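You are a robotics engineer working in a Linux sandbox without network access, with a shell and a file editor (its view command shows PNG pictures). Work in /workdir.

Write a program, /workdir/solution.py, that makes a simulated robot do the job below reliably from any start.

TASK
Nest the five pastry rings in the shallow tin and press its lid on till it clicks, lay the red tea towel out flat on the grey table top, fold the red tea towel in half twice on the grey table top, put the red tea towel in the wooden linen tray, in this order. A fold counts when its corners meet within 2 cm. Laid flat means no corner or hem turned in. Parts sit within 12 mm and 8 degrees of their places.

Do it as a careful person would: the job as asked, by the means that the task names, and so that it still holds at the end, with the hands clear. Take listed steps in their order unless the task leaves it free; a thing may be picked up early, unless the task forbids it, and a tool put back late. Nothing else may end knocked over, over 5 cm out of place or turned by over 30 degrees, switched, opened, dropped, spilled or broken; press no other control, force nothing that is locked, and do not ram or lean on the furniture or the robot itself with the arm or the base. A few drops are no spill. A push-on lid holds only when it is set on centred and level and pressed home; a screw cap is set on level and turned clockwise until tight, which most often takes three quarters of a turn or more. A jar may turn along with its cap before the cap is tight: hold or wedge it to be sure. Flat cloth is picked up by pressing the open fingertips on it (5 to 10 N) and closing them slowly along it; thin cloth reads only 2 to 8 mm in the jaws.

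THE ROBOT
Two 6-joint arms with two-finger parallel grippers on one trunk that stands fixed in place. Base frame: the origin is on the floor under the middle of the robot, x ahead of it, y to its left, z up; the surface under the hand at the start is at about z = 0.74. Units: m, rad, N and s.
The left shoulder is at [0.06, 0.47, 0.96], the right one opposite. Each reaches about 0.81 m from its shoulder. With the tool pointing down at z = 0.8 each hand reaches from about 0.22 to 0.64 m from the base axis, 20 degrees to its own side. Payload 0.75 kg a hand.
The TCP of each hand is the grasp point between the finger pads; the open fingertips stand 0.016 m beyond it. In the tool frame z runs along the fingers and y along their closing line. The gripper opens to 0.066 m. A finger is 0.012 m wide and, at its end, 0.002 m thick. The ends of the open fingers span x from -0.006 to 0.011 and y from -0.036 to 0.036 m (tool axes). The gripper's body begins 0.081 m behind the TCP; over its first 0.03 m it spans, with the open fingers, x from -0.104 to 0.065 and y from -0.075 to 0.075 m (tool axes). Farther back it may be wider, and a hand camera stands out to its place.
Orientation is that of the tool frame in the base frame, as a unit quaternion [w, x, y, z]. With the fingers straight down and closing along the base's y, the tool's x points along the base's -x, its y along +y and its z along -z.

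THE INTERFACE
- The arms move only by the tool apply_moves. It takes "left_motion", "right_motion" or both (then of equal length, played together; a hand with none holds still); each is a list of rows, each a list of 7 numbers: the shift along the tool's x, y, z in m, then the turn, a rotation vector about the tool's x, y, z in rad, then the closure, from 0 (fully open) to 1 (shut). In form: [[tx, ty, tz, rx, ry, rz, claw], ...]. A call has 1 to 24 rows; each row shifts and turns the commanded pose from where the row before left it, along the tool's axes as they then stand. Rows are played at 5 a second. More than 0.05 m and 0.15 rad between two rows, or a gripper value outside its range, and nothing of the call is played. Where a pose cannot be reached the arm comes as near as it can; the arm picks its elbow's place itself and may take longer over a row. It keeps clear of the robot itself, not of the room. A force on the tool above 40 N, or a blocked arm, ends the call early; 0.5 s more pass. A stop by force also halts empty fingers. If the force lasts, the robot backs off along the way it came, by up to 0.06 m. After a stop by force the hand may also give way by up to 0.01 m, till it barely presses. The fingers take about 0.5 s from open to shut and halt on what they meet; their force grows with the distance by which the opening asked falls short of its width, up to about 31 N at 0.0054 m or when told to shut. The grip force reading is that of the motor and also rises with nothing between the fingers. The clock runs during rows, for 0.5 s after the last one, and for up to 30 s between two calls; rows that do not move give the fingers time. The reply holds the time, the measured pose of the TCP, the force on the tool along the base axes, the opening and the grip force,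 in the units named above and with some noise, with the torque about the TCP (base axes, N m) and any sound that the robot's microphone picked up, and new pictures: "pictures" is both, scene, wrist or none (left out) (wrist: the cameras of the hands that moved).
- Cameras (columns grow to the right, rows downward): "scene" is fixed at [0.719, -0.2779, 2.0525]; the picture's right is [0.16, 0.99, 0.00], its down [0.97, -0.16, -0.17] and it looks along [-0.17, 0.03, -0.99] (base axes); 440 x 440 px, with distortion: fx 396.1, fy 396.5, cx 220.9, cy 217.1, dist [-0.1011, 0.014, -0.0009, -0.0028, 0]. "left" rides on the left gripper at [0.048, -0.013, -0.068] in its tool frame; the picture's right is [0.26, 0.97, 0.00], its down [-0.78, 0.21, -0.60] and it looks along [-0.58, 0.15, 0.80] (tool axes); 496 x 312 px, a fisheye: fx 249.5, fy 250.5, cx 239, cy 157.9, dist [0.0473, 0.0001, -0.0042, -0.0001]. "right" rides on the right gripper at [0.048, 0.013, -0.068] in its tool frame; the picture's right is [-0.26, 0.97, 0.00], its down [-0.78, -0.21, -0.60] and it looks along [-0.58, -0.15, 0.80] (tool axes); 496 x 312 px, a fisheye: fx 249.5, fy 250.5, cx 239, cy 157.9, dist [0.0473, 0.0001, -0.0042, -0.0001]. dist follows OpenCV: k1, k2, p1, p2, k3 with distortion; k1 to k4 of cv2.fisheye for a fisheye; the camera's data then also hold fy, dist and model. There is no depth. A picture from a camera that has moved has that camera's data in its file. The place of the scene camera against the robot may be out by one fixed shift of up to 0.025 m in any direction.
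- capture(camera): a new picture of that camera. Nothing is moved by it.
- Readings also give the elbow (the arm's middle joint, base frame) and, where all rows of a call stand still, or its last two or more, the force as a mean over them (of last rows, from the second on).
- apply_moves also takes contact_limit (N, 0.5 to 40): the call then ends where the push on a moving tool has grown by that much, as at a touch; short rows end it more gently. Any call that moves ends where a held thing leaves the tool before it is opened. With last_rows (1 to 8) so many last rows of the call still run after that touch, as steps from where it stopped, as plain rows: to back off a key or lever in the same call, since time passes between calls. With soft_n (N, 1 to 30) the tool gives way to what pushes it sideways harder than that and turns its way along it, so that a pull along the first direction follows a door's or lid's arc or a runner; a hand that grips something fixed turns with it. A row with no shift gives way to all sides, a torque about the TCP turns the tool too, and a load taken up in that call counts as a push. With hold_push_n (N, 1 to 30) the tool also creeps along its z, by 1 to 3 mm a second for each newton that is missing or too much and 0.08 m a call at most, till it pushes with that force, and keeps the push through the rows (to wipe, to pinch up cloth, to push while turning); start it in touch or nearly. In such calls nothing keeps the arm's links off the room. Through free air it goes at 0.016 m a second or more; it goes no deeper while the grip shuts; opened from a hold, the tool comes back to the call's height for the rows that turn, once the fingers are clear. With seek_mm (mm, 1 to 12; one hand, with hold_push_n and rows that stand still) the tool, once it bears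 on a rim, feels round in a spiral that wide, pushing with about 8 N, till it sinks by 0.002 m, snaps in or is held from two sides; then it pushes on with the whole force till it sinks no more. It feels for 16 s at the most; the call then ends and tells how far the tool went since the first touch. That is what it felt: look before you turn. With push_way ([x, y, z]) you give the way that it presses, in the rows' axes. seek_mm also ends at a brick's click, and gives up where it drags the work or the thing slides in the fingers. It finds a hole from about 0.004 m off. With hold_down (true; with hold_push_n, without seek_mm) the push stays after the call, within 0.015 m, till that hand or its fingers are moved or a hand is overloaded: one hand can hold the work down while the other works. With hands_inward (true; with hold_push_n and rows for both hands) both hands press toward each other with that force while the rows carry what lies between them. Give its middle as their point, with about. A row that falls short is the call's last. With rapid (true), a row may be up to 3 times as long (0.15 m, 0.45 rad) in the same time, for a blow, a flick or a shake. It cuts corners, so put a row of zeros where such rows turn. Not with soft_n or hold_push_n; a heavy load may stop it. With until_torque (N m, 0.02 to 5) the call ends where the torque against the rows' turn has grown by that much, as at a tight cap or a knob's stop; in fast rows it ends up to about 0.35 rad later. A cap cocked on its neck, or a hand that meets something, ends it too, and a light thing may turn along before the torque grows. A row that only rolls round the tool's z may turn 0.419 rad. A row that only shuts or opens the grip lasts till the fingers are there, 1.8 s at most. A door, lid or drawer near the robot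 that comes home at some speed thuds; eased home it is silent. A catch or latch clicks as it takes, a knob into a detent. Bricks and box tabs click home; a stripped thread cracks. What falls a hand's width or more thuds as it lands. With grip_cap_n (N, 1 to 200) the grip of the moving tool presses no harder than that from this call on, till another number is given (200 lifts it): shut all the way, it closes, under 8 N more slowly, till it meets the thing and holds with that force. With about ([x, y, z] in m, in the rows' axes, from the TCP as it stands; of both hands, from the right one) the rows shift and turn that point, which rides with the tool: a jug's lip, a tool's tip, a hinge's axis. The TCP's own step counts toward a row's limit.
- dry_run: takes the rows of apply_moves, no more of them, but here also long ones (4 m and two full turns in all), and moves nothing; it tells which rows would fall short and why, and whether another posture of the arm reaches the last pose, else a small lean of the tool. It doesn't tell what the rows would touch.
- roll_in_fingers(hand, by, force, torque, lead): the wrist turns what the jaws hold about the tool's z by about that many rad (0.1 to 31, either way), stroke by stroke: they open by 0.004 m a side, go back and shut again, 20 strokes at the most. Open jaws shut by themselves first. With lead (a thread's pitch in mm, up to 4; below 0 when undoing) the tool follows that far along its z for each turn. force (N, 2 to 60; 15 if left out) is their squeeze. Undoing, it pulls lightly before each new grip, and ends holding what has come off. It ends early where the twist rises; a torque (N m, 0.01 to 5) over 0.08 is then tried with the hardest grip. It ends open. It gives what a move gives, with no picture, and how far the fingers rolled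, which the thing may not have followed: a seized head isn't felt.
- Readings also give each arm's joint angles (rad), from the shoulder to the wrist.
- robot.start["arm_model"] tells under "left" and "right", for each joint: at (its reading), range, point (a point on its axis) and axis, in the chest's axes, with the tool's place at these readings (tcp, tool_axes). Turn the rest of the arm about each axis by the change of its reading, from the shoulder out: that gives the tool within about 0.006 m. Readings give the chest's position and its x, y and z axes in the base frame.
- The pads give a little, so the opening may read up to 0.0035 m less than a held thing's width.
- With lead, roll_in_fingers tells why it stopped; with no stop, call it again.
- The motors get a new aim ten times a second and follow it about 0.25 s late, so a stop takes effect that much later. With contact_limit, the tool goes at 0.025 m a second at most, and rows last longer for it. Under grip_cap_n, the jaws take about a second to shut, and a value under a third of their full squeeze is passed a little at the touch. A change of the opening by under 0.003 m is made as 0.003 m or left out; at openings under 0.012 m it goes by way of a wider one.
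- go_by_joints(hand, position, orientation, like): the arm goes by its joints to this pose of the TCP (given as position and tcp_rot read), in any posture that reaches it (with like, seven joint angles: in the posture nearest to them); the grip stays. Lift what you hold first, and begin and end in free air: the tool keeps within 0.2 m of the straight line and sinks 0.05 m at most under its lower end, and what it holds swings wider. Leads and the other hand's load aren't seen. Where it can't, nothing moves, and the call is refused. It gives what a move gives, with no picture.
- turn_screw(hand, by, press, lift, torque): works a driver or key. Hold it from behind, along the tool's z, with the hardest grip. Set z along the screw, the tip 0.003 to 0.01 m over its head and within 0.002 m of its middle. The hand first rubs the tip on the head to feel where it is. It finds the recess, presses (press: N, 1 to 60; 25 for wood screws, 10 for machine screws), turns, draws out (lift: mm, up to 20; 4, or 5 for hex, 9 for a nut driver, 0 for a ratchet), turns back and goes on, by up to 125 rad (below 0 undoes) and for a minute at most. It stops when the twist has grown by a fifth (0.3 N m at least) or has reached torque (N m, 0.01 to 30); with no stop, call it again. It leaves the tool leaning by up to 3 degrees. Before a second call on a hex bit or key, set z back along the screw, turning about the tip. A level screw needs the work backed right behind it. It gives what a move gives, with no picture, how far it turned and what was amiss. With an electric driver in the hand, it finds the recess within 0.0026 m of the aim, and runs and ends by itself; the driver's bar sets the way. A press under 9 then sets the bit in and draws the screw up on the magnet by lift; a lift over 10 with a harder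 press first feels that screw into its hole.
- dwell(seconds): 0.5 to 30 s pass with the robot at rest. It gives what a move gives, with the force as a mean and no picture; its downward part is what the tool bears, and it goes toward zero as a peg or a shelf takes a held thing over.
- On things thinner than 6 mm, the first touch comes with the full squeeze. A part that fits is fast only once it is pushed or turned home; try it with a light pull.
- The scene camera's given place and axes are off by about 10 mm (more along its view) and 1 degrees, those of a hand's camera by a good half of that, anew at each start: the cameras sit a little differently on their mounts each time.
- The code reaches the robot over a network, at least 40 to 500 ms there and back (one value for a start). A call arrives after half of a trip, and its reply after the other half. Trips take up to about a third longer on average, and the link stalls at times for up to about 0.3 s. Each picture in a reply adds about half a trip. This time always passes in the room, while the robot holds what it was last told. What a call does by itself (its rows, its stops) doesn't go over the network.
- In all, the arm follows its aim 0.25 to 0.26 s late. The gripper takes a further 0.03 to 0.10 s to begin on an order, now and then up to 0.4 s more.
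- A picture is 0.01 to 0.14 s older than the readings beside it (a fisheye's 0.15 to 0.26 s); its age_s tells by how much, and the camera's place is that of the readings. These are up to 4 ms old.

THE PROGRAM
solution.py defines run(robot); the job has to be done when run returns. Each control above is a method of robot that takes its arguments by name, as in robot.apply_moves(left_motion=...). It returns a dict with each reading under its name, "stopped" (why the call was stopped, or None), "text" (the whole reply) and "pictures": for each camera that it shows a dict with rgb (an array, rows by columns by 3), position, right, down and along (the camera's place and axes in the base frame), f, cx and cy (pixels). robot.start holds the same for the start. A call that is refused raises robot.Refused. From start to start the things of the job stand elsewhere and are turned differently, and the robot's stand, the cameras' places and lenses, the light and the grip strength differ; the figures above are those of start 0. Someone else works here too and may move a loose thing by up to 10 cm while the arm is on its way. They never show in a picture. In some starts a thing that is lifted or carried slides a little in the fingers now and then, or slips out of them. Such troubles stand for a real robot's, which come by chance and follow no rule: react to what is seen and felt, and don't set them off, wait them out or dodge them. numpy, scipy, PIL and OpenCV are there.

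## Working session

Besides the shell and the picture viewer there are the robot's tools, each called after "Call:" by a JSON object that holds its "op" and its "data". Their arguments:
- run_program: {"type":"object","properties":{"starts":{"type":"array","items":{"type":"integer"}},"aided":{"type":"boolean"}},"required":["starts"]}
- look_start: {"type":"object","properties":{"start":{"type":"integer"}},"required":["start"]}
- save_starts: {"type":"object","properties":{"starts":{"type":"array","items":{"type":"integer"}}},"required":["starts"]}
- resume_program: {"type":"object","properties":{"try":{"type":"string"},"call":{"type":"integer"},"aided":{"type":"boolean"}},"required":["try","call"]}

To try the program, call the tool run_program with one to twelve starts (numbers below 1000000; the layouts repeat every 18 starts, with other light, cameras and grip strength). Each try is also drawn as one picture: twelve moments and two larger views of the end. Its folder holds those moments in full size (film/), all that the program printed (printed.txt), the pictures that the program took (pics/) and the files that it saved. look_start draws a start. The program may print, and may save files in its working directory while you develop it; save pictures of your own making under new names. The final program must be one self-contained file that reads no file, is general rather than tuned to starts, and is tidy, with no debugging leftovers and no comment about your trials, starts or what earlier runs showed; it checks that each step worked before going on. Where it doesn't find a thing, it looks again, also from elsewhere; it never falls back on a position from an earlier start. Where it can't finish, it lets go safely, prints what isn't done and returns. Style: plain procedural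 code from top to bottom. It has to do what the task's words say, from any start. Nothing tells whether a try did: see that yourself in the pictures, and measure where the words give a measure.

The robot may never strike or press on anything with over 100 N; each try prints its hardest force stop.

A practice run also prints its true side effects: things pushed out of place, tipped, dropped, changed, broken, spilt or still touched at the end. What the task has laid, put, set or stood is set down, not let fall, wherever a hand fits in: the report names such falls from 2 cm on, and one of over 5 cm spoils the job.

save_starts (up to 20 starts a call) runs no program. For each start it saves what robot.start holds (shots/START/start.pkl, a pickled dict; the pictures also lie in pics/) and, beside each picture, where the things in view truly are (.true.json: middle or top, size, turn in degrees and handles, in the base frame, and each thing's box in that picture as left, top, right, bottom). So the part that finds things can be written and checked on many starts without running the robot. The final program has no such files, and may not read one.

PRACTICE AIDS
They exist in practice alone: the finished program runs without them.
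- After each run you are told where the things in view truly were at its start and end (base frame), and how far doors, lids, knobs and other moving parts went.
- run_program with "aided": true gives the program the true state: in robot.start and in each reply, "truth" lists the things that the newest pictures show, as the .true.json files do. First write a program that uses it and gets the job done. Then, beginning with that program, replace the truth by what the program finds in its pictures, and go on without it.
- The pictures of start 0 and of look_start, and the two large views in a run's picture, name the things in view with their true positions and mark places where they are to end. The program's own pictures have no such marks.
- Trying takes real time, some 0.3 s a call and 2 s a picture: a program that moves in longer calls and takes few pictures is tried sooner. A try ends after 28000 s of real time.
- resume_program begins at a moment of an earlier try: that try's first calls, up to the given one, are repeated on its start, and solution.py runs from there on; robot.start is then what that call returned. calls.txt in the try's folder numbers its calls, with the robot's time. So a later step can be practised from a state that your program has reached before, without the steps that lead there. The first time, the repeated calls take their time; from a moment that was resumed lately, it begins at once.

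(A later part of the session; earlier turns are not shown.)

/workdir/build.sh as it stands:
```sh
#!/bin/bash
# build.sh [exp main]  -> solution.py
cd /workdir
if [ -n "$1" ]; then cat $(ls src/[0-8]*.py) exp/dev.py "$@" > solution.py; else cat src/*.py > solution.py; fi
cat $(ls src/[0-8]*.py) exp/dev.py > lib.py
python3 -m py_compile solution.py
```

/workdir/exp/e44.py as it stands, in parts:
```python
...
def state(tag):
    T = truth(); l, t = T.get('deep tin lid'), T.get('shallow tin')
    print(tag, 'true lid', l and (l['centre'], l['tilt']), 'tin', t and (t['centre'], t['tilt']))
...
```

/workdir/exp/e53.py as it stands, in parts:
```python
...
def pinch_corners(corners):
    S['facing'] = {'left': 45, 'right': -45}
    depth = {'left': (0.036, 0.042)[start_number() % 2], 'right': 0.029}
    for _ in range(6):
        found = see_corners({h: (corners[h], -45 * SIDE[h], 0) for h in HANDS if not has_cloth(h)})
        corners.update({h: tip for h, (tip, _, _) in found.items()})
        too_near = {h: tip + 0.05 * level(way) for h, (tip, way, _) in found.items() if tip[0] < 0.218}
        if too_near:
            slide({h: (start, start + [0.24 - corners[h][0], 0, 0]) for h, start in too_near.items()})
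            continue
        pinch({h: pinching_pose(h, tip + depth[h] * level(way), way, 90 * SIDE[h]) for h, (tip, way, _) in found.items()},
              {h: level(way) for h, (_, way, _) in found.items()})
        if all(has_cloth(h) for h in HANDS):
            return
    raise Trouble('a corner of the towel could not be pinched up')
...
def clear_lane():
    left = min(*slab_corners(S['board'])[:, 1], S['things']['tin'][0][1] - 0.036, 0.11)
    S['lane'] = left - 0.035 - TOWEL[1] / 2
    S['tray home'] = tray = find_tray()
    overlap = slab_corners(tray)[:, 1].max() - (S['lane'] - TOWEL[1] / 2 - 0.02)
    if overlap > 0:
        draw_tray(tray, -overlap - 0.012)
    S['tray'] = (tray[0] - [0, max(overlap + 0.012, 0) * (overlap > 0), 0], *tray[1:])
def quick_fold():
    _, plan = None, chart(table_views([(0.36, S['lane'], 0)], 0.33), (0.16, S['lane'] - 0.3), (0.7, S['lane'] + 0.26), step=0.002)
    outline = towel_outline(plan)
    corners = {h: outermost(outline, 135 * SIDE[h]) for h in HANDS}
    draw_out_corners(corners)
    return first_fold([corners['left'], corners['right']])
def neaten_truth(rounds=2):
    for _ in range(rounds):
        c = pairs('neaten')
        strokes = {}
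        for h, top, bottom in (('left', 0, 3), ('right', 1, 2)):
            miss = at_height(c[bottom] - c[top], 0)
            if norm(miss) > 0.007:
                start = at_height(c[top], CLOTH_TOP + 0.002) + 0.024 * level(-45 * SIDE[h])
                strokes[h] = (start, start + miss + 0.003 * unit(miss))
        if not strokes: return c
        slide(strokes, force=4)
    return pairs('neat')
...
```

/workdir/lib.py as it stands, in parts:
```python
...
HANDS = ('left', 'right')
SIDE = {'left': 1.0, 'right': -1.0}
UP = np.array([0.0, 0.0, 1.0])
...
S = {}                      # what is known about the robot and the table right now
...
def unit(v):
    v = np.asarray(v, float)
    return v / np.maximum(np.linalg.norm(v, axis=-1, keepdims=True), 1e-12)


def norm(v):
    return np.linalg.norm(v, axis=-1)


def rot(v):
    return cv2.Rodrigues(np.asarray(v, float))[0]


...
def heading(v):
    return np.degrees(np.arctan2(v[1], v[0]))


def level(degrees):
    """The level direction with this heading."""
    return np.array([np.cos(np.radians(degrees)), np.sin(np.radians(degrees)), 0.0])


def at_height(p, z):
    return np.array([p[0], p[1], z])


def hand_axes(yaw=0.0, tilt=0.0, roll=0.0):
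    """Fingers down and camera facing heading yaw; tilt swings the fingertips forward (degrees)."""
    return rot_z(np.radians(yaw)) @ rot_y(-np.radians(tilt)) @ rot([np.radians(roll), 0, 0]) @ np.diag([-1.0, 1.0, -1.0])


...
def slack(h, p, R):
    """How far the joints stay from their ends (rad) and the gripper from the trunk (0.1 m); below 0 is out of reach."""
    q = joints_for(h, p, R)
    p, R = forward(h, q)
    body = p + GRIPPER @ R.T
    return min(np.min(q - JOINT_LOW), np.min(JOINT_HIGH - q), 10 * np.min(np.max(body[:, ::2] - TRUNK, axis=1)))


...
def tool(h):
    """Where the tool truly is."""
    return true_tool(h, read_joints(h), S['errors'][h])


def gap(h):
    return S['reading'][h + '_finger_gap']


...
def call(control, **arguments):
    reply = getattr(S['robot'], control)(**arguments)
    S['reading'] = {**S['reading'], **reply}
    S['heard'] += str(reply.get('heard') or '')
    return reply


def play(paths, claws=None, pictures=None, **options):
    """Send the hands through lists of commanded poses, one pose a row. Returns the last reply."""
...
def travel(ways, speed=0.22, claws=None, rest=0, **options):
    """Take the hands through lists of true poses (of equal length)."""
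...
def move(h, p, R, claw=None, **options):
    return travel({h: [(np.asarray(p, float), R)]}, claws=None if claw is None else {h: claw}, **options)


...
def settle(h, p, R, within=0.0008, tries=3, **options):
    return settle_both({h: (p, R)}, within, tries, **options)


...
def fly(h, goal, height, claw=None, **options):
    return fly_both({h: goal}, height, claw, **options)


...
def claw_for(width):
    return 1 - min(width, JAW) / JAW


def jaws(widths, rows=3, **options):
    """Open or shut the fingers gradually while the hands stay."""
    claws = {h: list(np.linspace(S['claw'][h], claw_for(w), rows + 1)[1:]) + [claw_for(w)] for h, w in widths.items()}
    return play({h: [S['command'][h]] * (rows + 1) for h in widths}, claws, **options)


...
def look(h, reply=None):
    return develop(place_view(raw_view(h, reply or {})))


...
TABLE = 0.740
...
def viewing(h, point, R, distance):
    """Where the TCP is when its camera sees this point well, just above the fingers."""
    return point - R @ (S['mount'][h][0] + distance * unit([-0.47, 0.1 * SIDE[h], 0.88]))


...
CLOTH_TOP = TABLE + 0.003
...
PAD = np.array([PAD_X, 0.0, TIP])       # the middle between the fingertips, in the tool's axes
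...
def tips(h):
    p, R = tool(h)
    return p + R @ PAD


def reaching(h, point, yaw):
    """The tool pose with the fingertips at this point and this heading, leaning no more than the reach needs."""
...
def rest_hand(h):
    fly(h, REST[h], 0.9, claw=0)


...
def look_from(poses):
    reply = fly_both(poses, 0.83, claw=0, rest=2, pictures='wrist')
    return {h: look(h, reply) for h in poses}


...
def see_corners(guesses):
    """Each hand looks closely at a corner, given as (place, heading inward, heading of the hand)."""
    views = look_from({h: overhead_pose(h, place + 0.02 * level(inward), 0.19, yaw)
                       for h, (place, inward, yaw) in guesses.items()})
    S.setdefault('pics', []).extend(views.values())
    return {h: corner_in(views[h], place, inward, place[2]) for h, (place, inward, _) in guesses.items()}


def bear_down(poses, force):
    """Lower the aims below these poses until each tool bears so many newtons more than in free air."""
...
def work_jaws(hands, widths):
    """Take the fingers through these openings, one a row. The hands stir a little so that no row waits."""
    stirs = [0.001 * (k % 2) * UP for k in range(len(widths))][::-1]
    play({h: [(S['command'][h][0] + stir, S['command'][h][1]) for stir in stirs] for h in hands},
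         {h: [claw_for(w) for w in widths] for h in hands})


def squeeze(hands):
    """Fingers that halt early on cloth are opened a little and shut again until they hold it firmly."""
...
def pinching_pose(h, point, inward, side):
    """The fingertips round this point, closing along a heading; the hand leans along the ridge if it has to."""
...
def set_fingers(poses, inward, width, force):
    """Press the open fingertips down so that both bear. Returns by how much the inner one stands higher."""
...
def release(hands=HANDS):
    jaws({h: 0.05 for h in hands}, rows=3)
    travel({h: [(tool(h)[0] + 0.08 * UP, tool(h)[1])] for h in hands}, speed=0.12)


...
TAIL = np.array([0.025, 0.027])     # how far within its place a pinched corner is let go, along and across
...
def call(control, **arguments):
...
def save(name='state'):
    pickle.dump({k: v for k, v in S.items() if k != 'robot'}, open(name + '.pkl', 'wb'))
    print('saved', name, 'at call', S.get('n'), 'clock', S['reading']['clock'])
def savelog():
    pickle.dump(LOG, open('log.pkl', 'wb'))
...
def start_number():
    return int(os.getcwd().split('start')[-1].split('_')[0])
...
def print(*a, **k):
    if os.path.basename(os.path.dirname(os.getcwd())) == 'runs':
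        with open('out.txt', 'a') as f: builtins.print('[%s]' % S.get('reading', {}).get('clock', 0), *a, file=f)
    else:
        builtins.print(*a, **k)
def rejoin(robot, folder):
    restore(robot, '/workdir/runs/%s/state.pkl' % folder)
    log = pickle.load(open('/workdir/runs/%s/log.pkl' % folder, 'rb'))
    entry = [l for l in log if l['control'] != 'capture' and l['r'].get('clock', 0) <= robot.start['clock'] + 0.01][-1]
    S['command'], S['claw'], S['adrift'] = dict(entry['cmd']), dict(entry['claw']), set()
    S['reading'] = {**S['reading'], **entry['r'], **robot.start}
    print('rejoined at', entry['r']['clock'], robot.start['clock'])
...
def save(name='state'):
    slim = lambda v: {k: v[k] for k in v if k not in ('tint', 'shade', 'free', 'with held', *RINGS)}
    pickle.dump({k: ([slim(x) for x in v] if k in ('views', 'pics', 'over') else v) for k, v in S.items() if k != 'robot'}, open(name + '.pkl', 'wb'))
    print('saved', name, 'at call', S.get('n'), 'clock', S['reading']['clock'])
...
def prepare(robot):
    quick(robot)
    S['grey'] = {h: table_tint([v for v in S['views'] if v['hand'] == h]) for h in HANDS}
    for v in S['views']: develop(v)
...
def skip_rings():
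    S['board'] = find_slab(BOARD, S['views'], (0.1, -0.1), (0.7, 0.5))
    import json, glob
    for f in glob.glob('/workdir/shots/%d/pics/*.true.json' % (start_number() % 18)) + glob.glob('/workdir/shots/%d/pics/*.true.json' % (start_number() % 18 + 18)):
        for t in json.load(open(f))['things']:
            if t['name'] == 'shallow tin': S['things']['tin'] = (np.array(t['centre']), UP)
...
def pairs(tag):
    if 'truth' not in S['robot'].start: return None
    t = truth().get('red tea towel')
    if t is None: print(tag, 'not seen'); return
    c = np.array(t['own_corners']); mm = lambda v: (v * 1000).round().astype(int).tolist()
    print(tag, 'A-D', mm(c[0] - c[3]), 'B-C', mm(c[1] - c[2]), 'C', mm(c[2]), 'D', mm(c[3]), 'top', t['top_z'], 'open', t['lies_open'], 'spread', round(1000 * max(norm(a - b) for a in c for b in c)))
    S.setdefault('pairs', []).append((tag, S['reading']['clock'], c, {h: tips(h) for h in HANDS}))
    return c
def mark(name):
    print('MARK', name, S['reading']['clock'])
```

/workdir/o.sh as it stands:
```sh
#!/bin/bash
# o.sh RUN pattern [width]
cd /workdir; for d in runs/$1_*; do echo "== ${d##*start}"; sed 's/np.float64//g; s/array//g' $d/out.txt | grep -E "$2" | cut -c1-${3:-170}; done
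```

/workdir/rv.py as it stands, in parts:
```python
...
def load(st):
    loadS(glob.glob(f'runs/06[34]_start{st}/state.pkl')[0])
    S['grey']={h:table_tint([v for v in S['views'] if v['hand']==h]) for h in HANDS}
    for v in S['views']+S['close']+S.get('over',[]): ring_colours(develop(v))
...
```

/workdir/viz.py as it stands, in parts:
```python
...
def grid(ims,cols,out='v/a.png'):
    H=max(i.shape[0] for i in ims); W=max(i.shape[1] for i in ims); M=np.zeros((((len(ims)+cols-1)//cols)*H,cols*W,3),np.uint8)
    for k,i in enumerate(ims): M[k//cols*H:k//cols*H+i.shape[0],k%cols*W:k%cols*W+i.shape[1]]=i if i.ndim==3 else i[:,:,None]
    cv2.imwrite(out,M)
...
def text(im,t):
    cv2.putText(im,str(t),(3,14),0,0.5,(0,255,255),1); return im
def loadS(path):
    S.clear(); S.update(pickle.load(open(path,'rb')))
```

```bash
cd /workdir
python3 t31.py | cut -c1-200; ./o.sh 072 'neat|MARK fold1' 130 | grep -B1 -E 'MARK|==' | grep -v '^--'; python3 - <<'E'
import json,glob
for n in range(18):
    T={}
    for f in glob.glob('shots/%d/pics/*.true.json'%n)+glob.glob('shots/%d/pics/*.true.json'%(n+18)):
        for t in json.load(open(f))['things']: T[t['name']]=t
    print(n,[(k,T[k].get('centre'),T[k].get('yaw')) for k in T if k=='shallow tin' or 'board' in k])
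E
```

```text
0 edge 0.158 board 0.005 yaw -85 tin 0.029 coaster 0.078 tray -0.332 [0.399, -0.49] -100.0 slot 0.337 best [0.342 5.   ] straight+4cm 0.405 table right -0.7629999999999999 [0.26, 0.34, 0.035]
1 edge 0.208 board 0.092 yaw -90 tin 0.107 coaster 0.130 tray -0.279 [0.438, -0.451] -74.0 slot 0.371 best [0.375 8.   ] straight+4cm 0.453 table right -0.713 [0.26, 0.34, 0.035]
2 edge 0.158 board 0.034 yaw -91 tin 0.108 coaster 0.070 tray -0.315 [0.385, -0.451] -92.0 slot 0.349 best [ 0.353 -1.   ] straight+4cm 0.395 table right -0.7629999999999999 [0.26, 0.34, 0.035]
3 edge 0.158 board 0.042 yaw -90 tin 0.057 coaster 0.077 tray -0.255 [0.4, -0.418] -78.0 slot 0.297 best [ 0.307 12.   ] straight+4cm 0.370 table right -0.7629999999999999 [0.26, 0.34, 0.035]
4 edge 0.208 board 0.074 yaw -87 tin 0.096 coaster 0.095 tray -0.307 [0.463, -0.459] -82.0 slot 0.381 best [0.401 4.   ] straight+4cm 0.443 table right -0.713 [0.26, 0.34, 0.035]
5 edge 0.208 board 0.144 yaw -92 tin 0.131 coaster 0.129 tray -0.185 [0.438, -0.357] -74.0 slot 0.315 best [0.315 0.   ] straight+4cm 0.396 table right -0.6629999999999999 [0.26, 0.34, 0.035]
6 edge 0.208 board 0.083 yaw -88 tin 0.076 coaster 0.089 tray -0.300 [0.451, -0.472] -106.0 slot 0.376 best [ 0.377 -3.   ] straight+4cm 0.458 table right -0.713 [0.26, 0.34, 0.035]
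7 edge 0.208 board 0.092 yaw -90 tin 0.059 coaster 0.113 tray -0.320 [0.422, -0.475] -81.0 slot 0.379 best [0.4 9. ] straight+4cm 0.444 table right -0.713 [0.26, 0.34, 0.035]
8 edge 0.208 board 0.124 yaw -88 tin 0.144 coaster 0.127 tray -0.251 [0.421, -0.427] -108.0 slot 0.375 best [0.375 0.   ] straight+4cm 0.461 table right -0.6629999999999999 [0.26, 0.34, 0.035]
9 edge 0.208 board 0.092 yaw -90 tin 0.050 coaster 0.139 tray -0.367 [0.411, -0.522] -81.0 slot 0.417 best [0.441 9.   ] straight+4cm 0.482 table right -0.713 [0.26, 0.34, 0.035]
10 edge 0.208 board 0.083 yaw -92 tin 0.048 coaster 0.136 tray -0.240 [0.455, -0.428] -114.0 slot 0.288 best [0.293 9.   ] straight+4cm 0.386 table right -0.713 [0.26, 0.34, 0.035]
11 edge 0.208 board 0.065 yaw -92 tin 0.065 coaster 0.120 tray -0.343 [0.441, -0.479] -88.0 slot 0.408 best [0.412 2.   ] straight+4cm 0.454 table right -0.713 [0.26, 0.34, 0.035]
12 edge 0.208 board 0.070 yaw -94 tin 0.074 coaster 0.108 tray -0.324 [0.425, -0.471] -84.0 slot 0.394 best [0.402 6.   ] straight+4cm 0.451 table right -0.713 [0.26, 0.34, 0.035]
13 edge 0.208 board 0.092 yaw -90 tin 0.107 coaster 0.122 tray -0.271 [0.452, -0.434] -78.0 slot 0.363 best [ 0.372 12.   ] straight+4cm 0.436 table right -0.713 [0.26, 0.34, 0.035]
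14 edge 0.208 board 0.081 yaw -91 tin 0.098 coaster 0.139 tray -0.205 [0.414, -0.355] -97.0 slot 0.286 best [ 0.29 -1.  ] straight+4cm 0.346 table right -0.713 [0.26, 0.34, 0.035]
15 edge 0.208 board 0.092 yaw -90 tin 0.066 coaster 0.162 tray -0.250 [0.446, -0.436] -113.0 slot 0.316 best [ 0.327 -7.   ] straight+4cm 0.412 table right -0.713 [0.26, 0.34, 0.035]
16 edge 0.208 board 0.062 yaw -95 tin 0.079 coaster 0.107 tray -0.224 [0.458, -0.398] -73.0 slot 0.286 best [ 0.298 12.   ] straight+4cm 0.370 table right -0.713 [0.26, 0.34, 0.035]
17 edge 0.208 board 0.092 yaw -90 tin 0.080 coaster 0.117 tray -0.232 [0.403, -0.376] -85.0 slot 0.312 best [0.327 5.   ] straight+4cm 0.366 table right -0.713 [0.26, 0.34, 0.035]
== 36
[117.9] neat A-D [6, -7, 2] B-C [-8, 4, 3] C [300, -365, 741] D [288, -11, 743] top 0.767 open 0.49 spread 354
[117.9] MARK fold1 117.9
== 37
[226.8] neat A-D [-47, -1, 0] B-C [4, 10, 2] C [264, -253, 741] D [304, 91, 743] top 0.782 open 0.49 spread 346
[226.8] MARK fold1 226.8
== 38
[117.9] neat A-D [-24, -2, -1] B-C [-9, 4, 3] C [286, -332, 741] D [303, 20, 744] top 0.764 open 0.49 spread 352
[117.9] MARK fold1 117.9
== 39
[140.6] neat A-D [-11, -25, -1] B-C [-22, 11, 1] C [294, -337, 741] D [292, 15, 742] top 0.759 open 0.5 spread 352
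[140.6] MARK fold1 140.6
== 40
[126.7] neat A-D [-34, 1, 0] B-C [-27, 8, 1] C [311, -308, 741] D [312, 40, 741] top 0.759 open 0.52 spread 351
[126.7] MARK fold1 126.7
== 41
[117.6] neat A-D [-20, -1, 0] B-C [-14, 6, 4] C [291, -270, 741] D [280, 81, 741] top 0.759 open 0.52 spread 351
[117.6] MARK fold1 117.6
== 42
[116.5] neat A-D [13, -8, -2] B-C [-22, 7, 4] C [298, -270, 741] D [261, 75, 745] top 0.761 open 0.49 spread 347
[116.5] MARK fold1 116.5
== 43
[172.5] neat A-D [22, -16, 0] B-C [-19, 20, 3] C [292, -291, 741] D [250, 57, 743] top 0.766 open 0.49 spread 351
[172.5] MARK fold1 172.5
== 44
[130.3] neat A-D [3, -7, 1] B-C [5, 4, 7] C [257, -235, 741] D [298, 117, 744] top 0.772 open 0.48 spread 354
[130.3] MARK fold1 130.3
== 45
[137.3] neat A-D [-26, -6, -3] B-C [-14, 1, 3] C [305, -336, 741] D [319, 14, 744] top 0.762 open 0.5 spread 350
[137.3] MARK fold1 137.3
== 46
[119.6] neat A-D [-26, -5, 0] B-C [-12, 1, 6] C [289, -325, 741] D [310, 23, 741] top 0.763 open 0.51 spread 349
[119.6] MARK fold1 119.6
== 47
[163.9] neat A-D [-6, -3, -1] B-C [36, -3, 3] C [202, -272, 741] D [266, 73, 743] top 0.767 open 0.49 spread 351
[163.9] MARK fold1 163.9
0 [('shallow tin', [0.339, 0.064, 0.759], 12.0), ('pastry board', [0.311, 0.111, 0.746], -85.0)]
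1 [('shallow tin', [0.378, 0.142, 0.759], -90.0), ('pastry board', [0.378, 0.187, 0.746], -90.0)]
2 [('shallow tin', [0.259, 0.143, 0.759], 101.0), ('pastry board', [0.339, 0.131, 0.746], -91.0)]
3 [('shallow tin', [0.328, 0.092, 0.759], -90.0), ('pastry board', [0.328, 0.137, 0.746], -90.0)]
4 [('shallow tin', [0.366, 0.131, 0.759], -87.0), ('pastry board', [0.364, 0.176, 0.746], -87.0)]
5 [('shallow tin', [0.338, 0.166, 0.759], -108.0), ('pastry board', [0.376, 0.244, 0.746], -92.0)]
6 [('shallow tin', [0.354, 0.111, 0.759], -103.0), ('pastry board', [0.361, 0.183, 0.746], -88.0)]
7 [('shallow tin', [0.401, 0.094, 0.759], -3.0), ('pastry board', [0.378, 0.187, 0.746], -90.0)]
8 [('shallow tin', [0.366, 0.179, 0.759], -88.0), ('pastry board', [0.364, 0.224, 0.746], -88.0)]
9 [('shallow tin', [0.371, 0.085, 0.757], -116.0), ('pastry board', [0.378, 0.187, 0.746], -90.0)]
10 [('shallow tin', [0.297, 0.083, 0.757], -64.0), ('pastry board', [0.382, 0.183, 0.746], -92.0)]
11 [('shallow tin', [0.332, 0.1, 0.759], 13.0), ('pastry board', [0.363, 0.165, 0.746], -92.0)]
12 [('shallow tin', [0.381, 0.109, 0.759], 143.0), ('pastry board', [0.357, 0.174, 0.746], -94.0)]
13 [('shallow tin', [0.378, 0.142, 0.759], -90.0), ('pastry board', [0.378, 0.187, 0.746], -90.0)]
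14 [('shallow tin', [0.374, 0.133, 0.759], -91.0), ('pastry board', [0.374, 0.178, 0.746], -91.0)]
15 [('shallow tin', [0.456, 0.101, 0.759], 179.0), ('pastry board', [0.378, 0.187, 0.746], -90.0)]
16 [('shallow tin', [0.333, 0.114, 0.759], -31.0), ('pastry board', [0.368, 0.168, 0.746], -95.0)]
17 [('shallow tin', [0.351, 0.115, 0.759], -113.0), ('pastry board', [0.378, 0.187, 0.746], -90.0)]
```

```bash
cd /workdir && grep -n -E '11[5-9]\.[0-9]' runs/072_start36/calls.txt | head; head -5 runs/072_start36/calls.txt; ls runs/072_start36 runs/072_start36/film; python3 - <<'E'
import pickle
for n in (36,41,46):
    log=pickle.load(open('runs/072_start%d/log.pkl'%n,'rb'))
    print(n,[(l['n'],l['r']['clock']) for l in log if l['control']!='capture' and 114<l['r']['clock']<121])
E
```

```text
61:61 115.0 s apply_moves
62:62 116.5 s apply_moves
63:63 117.9 s apply_moves
64:64 118.0 s capture
1 4.4 s apply_moves
2 7.4 s apply_moves
3 9.9 s apply_moves
4 12.4 s apply_moves
5 16.8 s apply_moves
runs/072_start36:
calls.txt
film
film.png
log.pkl
out.txt
pics
printed.txt
solution.py
state.pkl

runs/072_start36/film:
00_0s.png
01_17s.png
02_32s.png
03_44s.png
04_55s.png
05_66s.png
06_82s.png
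07_89s.png
08_96s.png
09_107s.png
10_118s.png
11_131s.png
36 [(55, 114.1), (56, 115.0), (57, 116.5), (58, 117.9)]
41 [(56, 114.8), (57, 116.2), (58, 117.6), (59, 120.6)]
46 [(55, 115.1), (56, 116.5), (57, 118.3), (58, 119.6)]
```

```bash
cd /workdir && cat > exp/e54.py <<'E'
import traceback
def snap(*hands):
    for h in hands: S['pics'].append(look(h))
def grip_crease(h, far, back, width=0.05, clear=0.012, inset=0.022):
    point = at_height(far, TABLE + 0.003) + (width / 2 - clear) * level(back) + inset * level(back + 90)
    p, R = pinching_pose(h, point, back, 90)
    fly(h, (p + 0.05 * UP, R), 0.81, claw=claw_for(width))
    settle(h, p + 0.035 * UP, R, within=0.002, tries=2)
    snap(h)
    bear_down({h: (p, R)}, 2)
    snap(h)
    start = S['command'][h]
    widths = [*np.linspace(width, 0.008, 6)[1:], 0.0, 0.0]
    play({h: [(start[0] + level(back) * (width - w) / 2 + 0.001 * k * UP, R) for k, w in enumerate(widths)]}, {h: [claw_for(w) for w in widths]})
    squeeze([h])
    print('crease', gap(h), S['reading'][h + '_grip_force'], tips(h) - point)
    snap(h)
    return R
def run(robot):
    rejoin(robot, '072_start36'); S['pics'] = []; S['charts'] = []; S['limit'] = 300
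    try:
        c = pairs('start')
        D = at_height(c[3], CLOTH_TOP)
        rest_hand('left')
        far, inward, score = see_corners({'right': (D + [0.23, 0, 0.01], -135, 40)})['right']
        print('far', far, inward, score)
        back = heading(D - far)
        R = grip_crease('right', far, back)
        pairs('gripped')
        grip = tips('right'); axis = unit(at_height(far + 0.35 * level(back + 90) - D, 0))
        for psi in (25, 40, 55):
            p = D + rot(axis * np.radians(psi)) @ (grip - D)
            if p[2] < D[2]: p = D + rot(-axis * np.radians(psi)) @ (grip - D)
            p = p + 0.01 * unit(D - p)
            move('right', p - R @ PAD, R, speed=0.1, rest=2)
            pairs('lift %d %s' % (psi, p.round(3)))
            Rl = hand_axes(-100, 25)
            pose = viewing('left', D + [0.05, 0, 0.02], Rl, 0.2), Rl
            print('look', slack('left', *pose), pose[0])
            S['pics'].append(look_from({'left': pose})['left']); snap('right')
    except Exception:
        print(traceback.format_exc()[-600:])
    save(); savelog()
E
./build.sh exp/e54.py; grep -n "def viewing" -A8 src/*.py
```

```text
src/60_nest.py:18:def viewing(h, point, R, distance):
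src/60_nest.py-19-    """Where the TCP is when its camera sees this point well, just above the fingers."""
src/60_nest.py-20-    return point - R @ (S['mount'][h][0] + distance * unit([-0.47, 0.1 * SIDE[h], 0.88]))
src/60_nest.py-21-
src/60_nest.py-22-
src/60_nest.py-23-def held_pose(view=None):
src/60_nest.py-24-    p, R = view['tool'] if view else tool(ARM)
src/60_nest.py-25-    return p + R @ S['held'][1], R @ S['held'][2]
src/60_nest.py-26-
```

Call:
{"op": "resume_program", "data": {"try": "072_start36", "call": 64, "aided": true}}

```text
start 36: the program ran to its end; ended at 151 s after 24 calls; force stops 0; side effects: linen tray was pushed out of place; gingham is still touched; picture: runs/073_start36/film.png
truly, at the start (base frame, m): shallow tin middle [0.339, 0.064, 0.759], turned 12.0 degrees; purple pastry ring middle [0.43, 0.159, 0.767], turned 83.0 degrees; blue pastry ring middle [0.223, 0.054, 0.767], turned -85.0 degrees; green pastry ring middle [0.226, 0.109, 0.767], turned 100.0 degrees; yellow pastry ring middle [0.298, 0.187, 0.767], turned 65.0 degrees; red pastry ring middle [0.439, 0.094, 0.767], turned 114.0 degrees; deep tin lid middle [0.594, 0.084, 0.772], turned 84.0 degrees; red tea towel middle [0.387, -0.171, 0.757], its own corners [[0.265, -0.097, 0.77], [0.3, -0.291, 0.741], [0.528, -0.259, 0.755], [0.511, -0.104, 0.741]], 25% lying open; grey table top top [0.548, -0.173, 0.74], turned -90.0 degrees; linen tray top [0.399, -0.49, 0.746], turned -100.0 degrees; pastry board middle [0.311, 0.111, 0.746], turned -85.0 degrees; wooden linen tray middle [0.399, -0.49, 0.757], turned -100.0 degrees; wooden coaster middle [0.548, 0.128, 0.744], turned -83.0 degrees
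truly, at the end (base frame, m): shallow tin middle [0.339, 0.064, 0.759], turned 12.0 degrees; purple pastry ring middle [0.43, 0.159, 0.767], turned 83.0 degrees; blue pastry ring middle [0.223, 0.054, 0.767], turned -85.0 degrees; green pastry ring middle [0.226, 0.109, 0.767], turned 100.0 degrees; yellow pastry ring middle [0.298, 0.187, 0.767], turned 65.0 degrees; red pastry ring middle [0.439, 0.094, 0.767], turned 114.0 degrees; deep tin lid middle [0.594, 0.084, 0.772], turned 84.0 degrees; red tea towel middle [0.39, -0.18, 0.768], its own corners [[0.296, -0.01, 0.742], [0.301, -0.354, 0.744], [0.309, -0.357, 0.741], [0.299, -0.002, 0.742]], 37% lying open; grey table top top [0.548, -0.173, 0.74], turned -90.0 degrees; linen tray top [0.394, -0.565, 0.746], turned -96.0 degrees; pastry board middle [0.311, 0.111, 0.746], turned -85.0 degrees; wooden coaster middle [0.548, 0.128, 0.744], turned -83.0 degrees; blue washing tub middle [0.536, 0.331, 0.772], turned -89.0 degrees; candle leaflet middle [0.837, 0.057, 0.873], turned -90.0 degrees
```

```bash
cd /workdir && ./o.sh 073 . 200; cat > pv.py <<'E'
import sys,glob
from viz import *
d=glob.glob('runs/%s*'%sys.argv[1])[0]
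loadS(d+'/state.pkl'); cols=int(sys.argv[2]); sc=float(sys.argv[3])
P=S['pics']; idx=[int(a) for a in sys.argv[4:]] or range(len(P))
grid([text(cv2.resize(P[i]['rgb'][:,:,::-1],None,fx=sc,fy=sc,interpolation=cv2.INTER_CUBIC),'%d %s'%(i,P[i]['hand'])) for i in idx],cols)
E
python3 pv.py 073 3 1
```

```text
== 36
[118.0] rejoined at 117.9 118.0
[118.0] start A-D [6, -7, 2] B-C [-8, 4, 3] C [300, -365, 741] D [288, -11, 743] top 0.767 open 0.49 spread 354
[124.6] far [ 0.526  -0.0055  0.753 ] -132.98305438787213 0.962969224242167
[136.9] crease 0.0104 30.2 [-0.0184 -0.0035  0.0027]
[136.9] gripped A-D [-1, -8, 2] B-C [-8, 4, 3] C [299, -358, 741] D [302, -3, 741] top 0.767 open 0.47 spread 355
[139.5] lift 25 [ 0.473 -0.039  0.808] A-D [-1, -8, 2] B-C [-9, 3, 3] C [307, -357, 741] D [295, -2, 741] top 0.826 open 0.44 spread 355
[139.5] look 0.5170938545970134 [0.3455 0.076  0.8408]
[145.5] lift 40 [ 0.455 -0.052  0.841] A-D [-1, -8, 2] B-C [-8, 3, 3] C [308, -357, 741] D [296, -2, 741] top 0.86 open 0.4 spread 355
[145.5] look 0.5170938545970134 [0.3455 0.076  0.8408]
[149.2] lift 55 [ 0.432 -0.069  0.867] A-D [-3, -8, 0] B-C [-9, 3, 3] C [309, -357, 741] D [299, -2, 742] top 0.886 open 0.37 spread 355
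[149.2] look 0.5170938545970134 [0.3455 0.076  0.8408]
[150.7] saved state at call 75 clock 150.7
```

View /workdir/v/a.png

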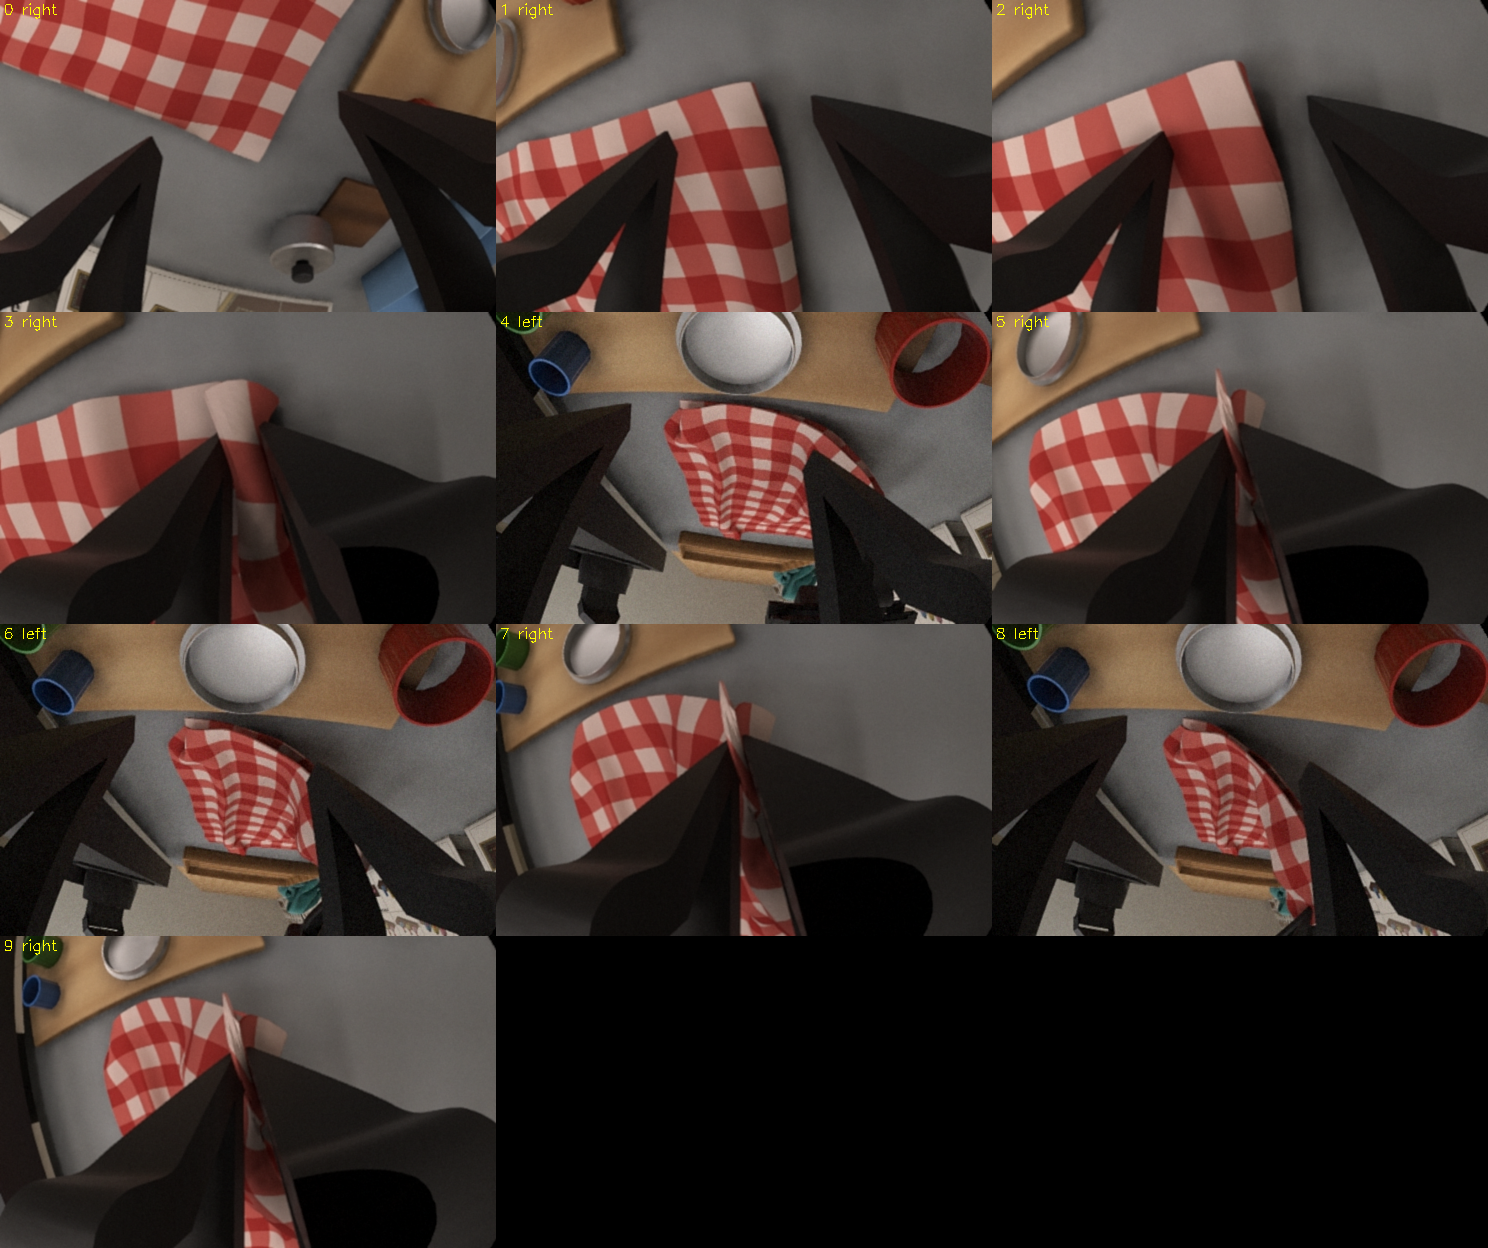

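```bash
cd /workdir && cat > exp/f2.py <<'E'
import traceback
def snap(*hands):
    for h in hands: S['pics'].append(look(h))
def scene():
    r = call('capture', camera='scene'); S['pics'].append(dict(rgb=r['pictures']['scene']['rgb'], hand='scene'))
def posed(point, R):
    return point - R @ PAD, R
def grip_crease(h, far, back, width=0.05, clear=0.012, inset=0.022, side=90):
    point = at_height(far, TABLE + 0.003) + (width / 2 - clear) * level(back) + inset * level(back + 90)
    p, R = pinching_pose(h, point, back, side)
    fly(h, (p + 0.05 * UP, R), 0.81, claw=claw_for(width))
    settle(h, p + 0.035 * UP, R, within=0.002, tries=2)
    bear_down({h: (p, R)}, 2)
    start = S['command'][h]
    widths = [*np.linspace(width, 0.008, 6)[1:], 0.0, 0.0]
    play({h: [(start[0] + level(back) * (width - w) / 2 + 0.001 * k * UP, start[1]) for k, w in enumerate(widths)]}, {h: [claw_for(w) for w in widths]})
    squeeze([h])
    print('crease', gap(h), S['reading'][h + '_grip_force'], tips(h) - point)
    return R
def stack(tag):
    c = pairs(tag)
    if c is not None: print('   stack A,B,C,D', ((c - c[1:3].mean(0))[:, :2] * 1000).round().astype(int).tolist())
    return c
E
cat > exp/e55.py <<'E'
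def run(robot):
    rejoin(robot, '072_start36'); S['pics'] = []; S['charts'] = []; S['limit'] = 300
    try:
        c = pairs('start')
        D = at_height(c[3], CLOTH_TOP)
        rest_hand('left')
        far, inward, score = see_corners({'right': (D + [0.23, 0, 0.01], -135, 20)})['right']
        back = heading(D - far)
        R = grip_crease('right', far, back, side=90)
        c = pairs('gripped'); D = at_height((c[0] + c[3]) / 2, CLOTH_TOP)
        length = norm(tips('right') - D) - 0.004
        ahead = back + 180
        way = lambda e, hd: np.cos(np.radians(e)) * level(ahead + hd) + np.sin(np.radians(e)) * UP
        R2 = hand_axes(ahead + 90 - 25, 0)
        travel({'right': [posed(D + length * way(20, -12), R), posed(D + length * way(36, -45), R2)]}, speed=0.1, rest=2)
        c = pairs('lifted'); scene(); snap('right')
        Rl = hand_axes(ahead + 160, -8)
        point = D + 0.05 * level(ahead - 38) + 0.012 * level(ahead - 128)
        print('slack', slack('left', *posed(at_height(point, TABLE + 0.012), Rl)))
        fly('left', posed(at_height(point, TABLE + 0.09) + [-0.03, 0.05, 0], Rl), 0.85, claw=0); snap('left')
        settle('left', *posed(at_height(point, TABLE + 0.06) + [-0.015, 0.015, 0], Rl), within=0.002, tries=2); snap('left')
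        move('left', *posed(at_height(point, TABLE + 0.012), Rl), speed=0.06, rest=1); snap('left', 'right'); pairs('straddled')
        jaws({'left': 0.0}, rows=5); squeeze(['left'])
        print('face', gap('left'), S['reading']['left_grip_force'], tips('left') - point); snap('left', 'right'); scene(); pairs('face')
        mark('face')
        travel({'left': [(tool('left')[0] + 0.04 * UP, Rl)]}, speed=0.06, rest=1); snap('left', 'right'); scene(); pairs('up')
    except Exception:
        print(traceback.format_exc()[-600:])
    save(); savelog()
E
./build.sh exp/f2.py exp/e55.py
```

```text
(no output)
```

Call:
{"op": "resume_program", "data": {"try": "072_start36", "call": 64, "aided": true}}

```text
start 36: the program ran to its end; ended at 170 s after 36 calls; force stops 0; side effects: linen tray was pushed out of place; gingham is still touched; picture: runs/074_start36/film.png
truly, at the start (base frame, m): shallow tin middle [0.339, 0.064, 0.759], turned 12.0 degrees; purple pastry ring middle [0.43, 0.159, 0.767], turned 83.0 degrees; blue pastry ring middle [0.223, 0.054, 0.767], turned -85.0 degrees; green pastry ring middle [0.226, 0.109, 0.767], turned 100.0 degrees; yellow pastry ring middle [0.298, 0.187, 0.767], turned 65.0 degrees; red pastry ring middle [0.439, 0.094, 0.767], turned 114.0 degrees; deep tin lid middle [0.594, 0.084, 0.772], turned 84.0 degrees; red tea towel middle [0.387, -0.171, 0.757], its own corners [[0.265, -0.097, 0.77], [0.3, -0.291, 0.741], [0.528, -0.259, 0.755], [0.511, -0.104, 0.741]], 25% lying open; grey table top top [0.548, -0.173, 0.74], turned -90.0 degrees; linen tray top [0.399, -0.49, 0.746], turned -100.0 degrees; pastry board middle [0.311, 0.111, 0.746], turned -85.0 degrees; wooden linen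 tray middle [0.399, -0.49, 0.757], turned -100.0 degrees; wooden coaster middle [0.548, 0.128, 0.744], turned -83.0 degrees
truly, at the end (base frame, m): shallow tin middle [0.339, 0.064, 0.759], turned 12.0 degrees; purple pastry ring middle [0.43, 0.159, 0.767], turned 83.0 degrees; blue pastry ring middle [0.223, 0.054, 0.767], turned -85.0 degrees; green pastry ring middle [0.226, 0.109, 0.767], turned 100.0 degrees; yellow pastry ring middle [0.298, 0.187, 0.767], turned 65.0 degrees; red pastry ring middle [0.439, 0.094, 0.767], turned 114.0 degrees; deep tin lid middle [0.594, 0.084, 0.772], turned 84.0 degrees; red tea towel middle [0.402, -0.164, 0.77], its own corners [[0.327, -0.016, 0.798], [0.306, -0.333, 0.742], [0.338, -0.344, 0.741], [0.324, 0.002, 0.741]], 36% lying open; grey table top top [0.548, -0.173, 0.74], turned -90.0 degrees; linen tray top [0.394, -0.565, 0.746], turned -96.0 degrees; pastry board middle [0.311, 0.111, 0.746], turned -85.0 degrees; wooden coaster middle [0.548, 0.128, 0.744], turned -83.0 degrees; blue washing tub middle [0.536, 0.331, 0.772], turned -89.0 degrees; candle leaflet middle [0.837, 0.057, 0.873], turned -90.0 degrees
```

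```bash
cd /workdir; ./o.sh 074 . 200; python3 pv.py 074 4 0.8
```

```text
== 36
[118.0] rejoined at 117.9 118.0
[118.0] start A-D [6, -7, 2] B-C [-8, 4, 3] C [300, -365, 741] D [288, -11, 743] top 0.767 open 0.49 spread 354
[136.0] crease 0.0025 32.2 [-0.0168 -0.0027  0.0023]
[136.0] gripped A-D [4, -6, 1] B-C [-8, 4, 3] C [302, -353, 741] D [302, 1, 743] top 0.767 open 0.47 spread 354
[143.5] lifted A-D [-3, -8, 9] B-C [-12, 2, 2] C [336, -347, 741] D [317, 0, 742] top 0.873 open 0.37 spread 348
[143.5] slack 0.23062395920754042
[156.1] straddled A-D [-7, -12, 16] B-C [-11, 2, 2] C [336, -347, 741] D [319, 0, 742] top 0.874 open 0.36 spread 347
[166.8] face 0.0024 31.6 [ 0.0049 -0.0006  0.0115]
[166.8] face A-D [8, -14, 11] B-C [-24, 7, 1] C [337, -346, 741] D [323, -3, 741] top 0.876 open 0.36 spread 343
[166.8] MARK face 166.8
[169.9] up A-D [3, -18, 57] B-C [-32, 11, 1] C [338, -344, 741] D [324, 2, 741] top 0.876 open 0.36 spread 346
[169.9] saved state at call 80 clock 169.9
```

View /workdir/v/a.png

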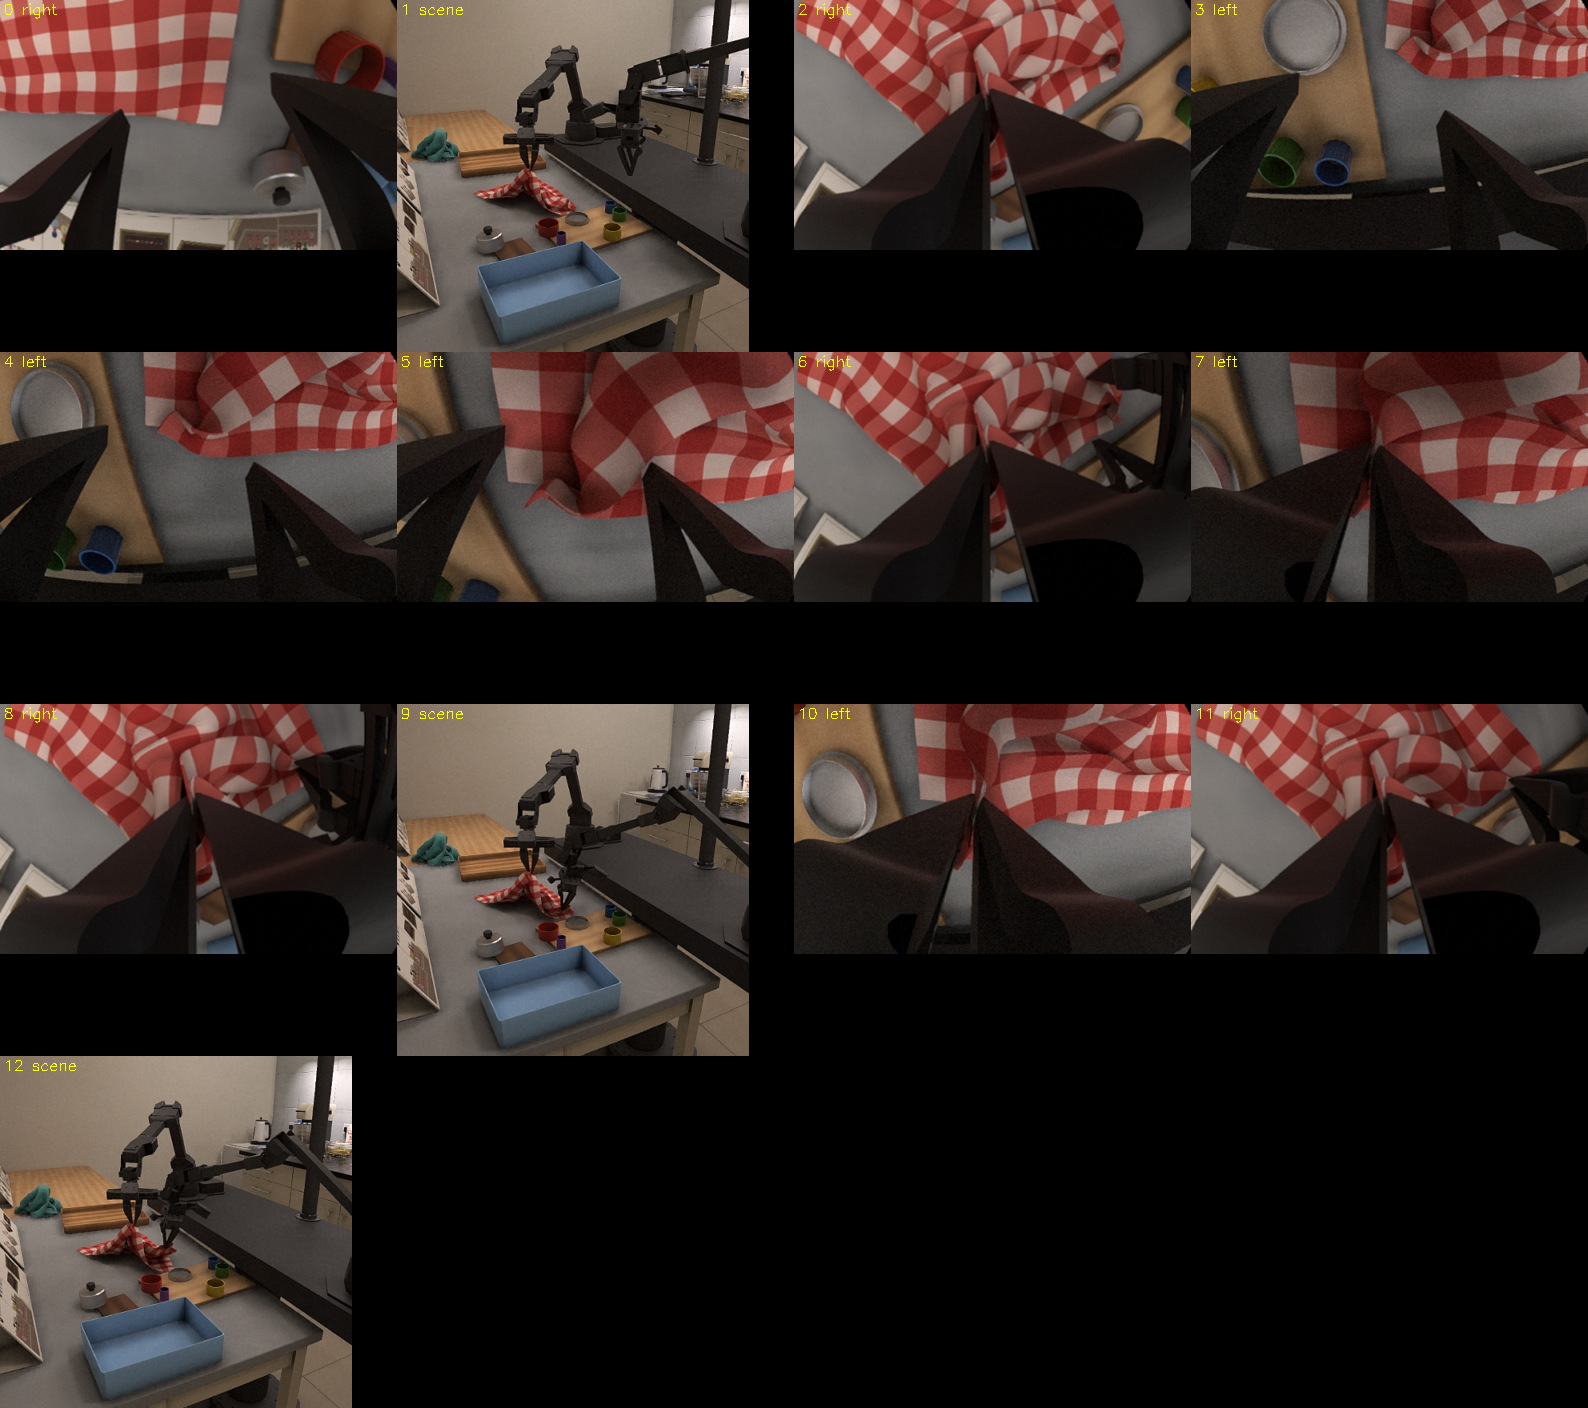

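```bash
cd /workdir
python3 - <<'E'
s=open('/workdir/exp/e53.py').read()
head=s[:s.index('def neaten_truth')].replace("(0.036, 0.042)[start_number() % 2]","0.035")
open('/workdir/exp/qf.py','w').write(head)
E
cat > exp/e56.py <<'E'
def lay_on_corners(targets):
    goals = {h: reaching(h, at_height(tip, TABLE + 0.027) + [TAIL[0] + 0.008, -TAIL[1] * SIDE[h], 0], S['facing'][h])
             for h, tip in targets.items()}
    travel({h: [(p + [0.008, 0, 0.025], R), (p, R)] for h, (p, R) in goals.items()}, speed=0.08, rest=1)
    pairs('over'); snap(*HANDS)
    release()
def trial(force, width, turn):
    c = pairs('before')
    if c is None: return
    poses, inward = {}, {}
    for h, i, j in (('left', 0, 3), ('right', 1, 2)):
        s = SIDE[h]
        tip = np.array([max(c[i][0], c[j][0]), s * min(s * c[i][1], s * c[j][1]), CLOTH_TOP])
        way = {'diag': -45 * s, 'x': 0, 'y': -90 * s}[turn]
        point = tip + (0.01 + width / 2) * level(way) + {'diag': 0 * UP, 'x': np.array([0, -0.02 * s, 0]), 'y': np.array([0.02, 0, 0])}[turn]
        poses[h], inward[h] = pinching_pose(h, point, way, 90 * s), level(way)
    set_fingers(poses, inward, width, force)
    F = {h: S['reading'][h + '_contact_force'][2] for h in HANDS}
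    work_jaws(poses, [*np.linspace(width, 0.012, 12)[1:], 0.0, 0.0, 0.0])
    first = {h: (gap(h), S['reading'][h + '_grip_force']) for h in HANDS}
    squeeze(poses)
    travel({h: [(at_height(p, tool(h)[0][2] + 0.075), R)] for h, (p, R) in poses.items()}, speed=0.1)
    d = pairs('lifted'); snap(*HANDS)
    for h, i, j in (('left', 0, 3), ('right', 1, 2)):
        if d is not None:
            print('TRIAL', h, force, width, turn, 'F', F[h], 'first', first[h], 'gap', gap(h), 'top', int(d[i][2] > 0.765), 'bottom', int(d[j][2] > 0.765), 'shift', round(1000 * (norm(d[i] - tips(h)) - norm(d[j] - tips(h)))), 'was', ((c[i] - c[j]) @ inward[h] * -1000).round())
    travel({h: [(p + 0.012 * UP - 0.012 * inward[h], R)] for h, (p, R) in poses.items()}, speed=0.1)
    release()
def run(robot):
    prepare(robot); S['limit'] = 260; S['pics'] = []
    n = start_number()
    try:
        skip_rings()
        rest_hand('left')
        clear_lane()
        below = quick_fold()
        pairs('fold1'); mark('fold1')
        combos = [(f, w, t) for t in ('diag', 'x', 'y') for w in (0.064, 0.046) for f in (18, 8, 13)]
        for k in range(5):
            trial(*combos[(n * 5 + k * 7) % 18])
        print('DONE')
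    except Exception:
        print(traceback.format_exc()[-600:])
    save(); savelog()
E
./build.sh exp/f2.py exp/qf.py exp/e56.py
```

```text
(no output)
```

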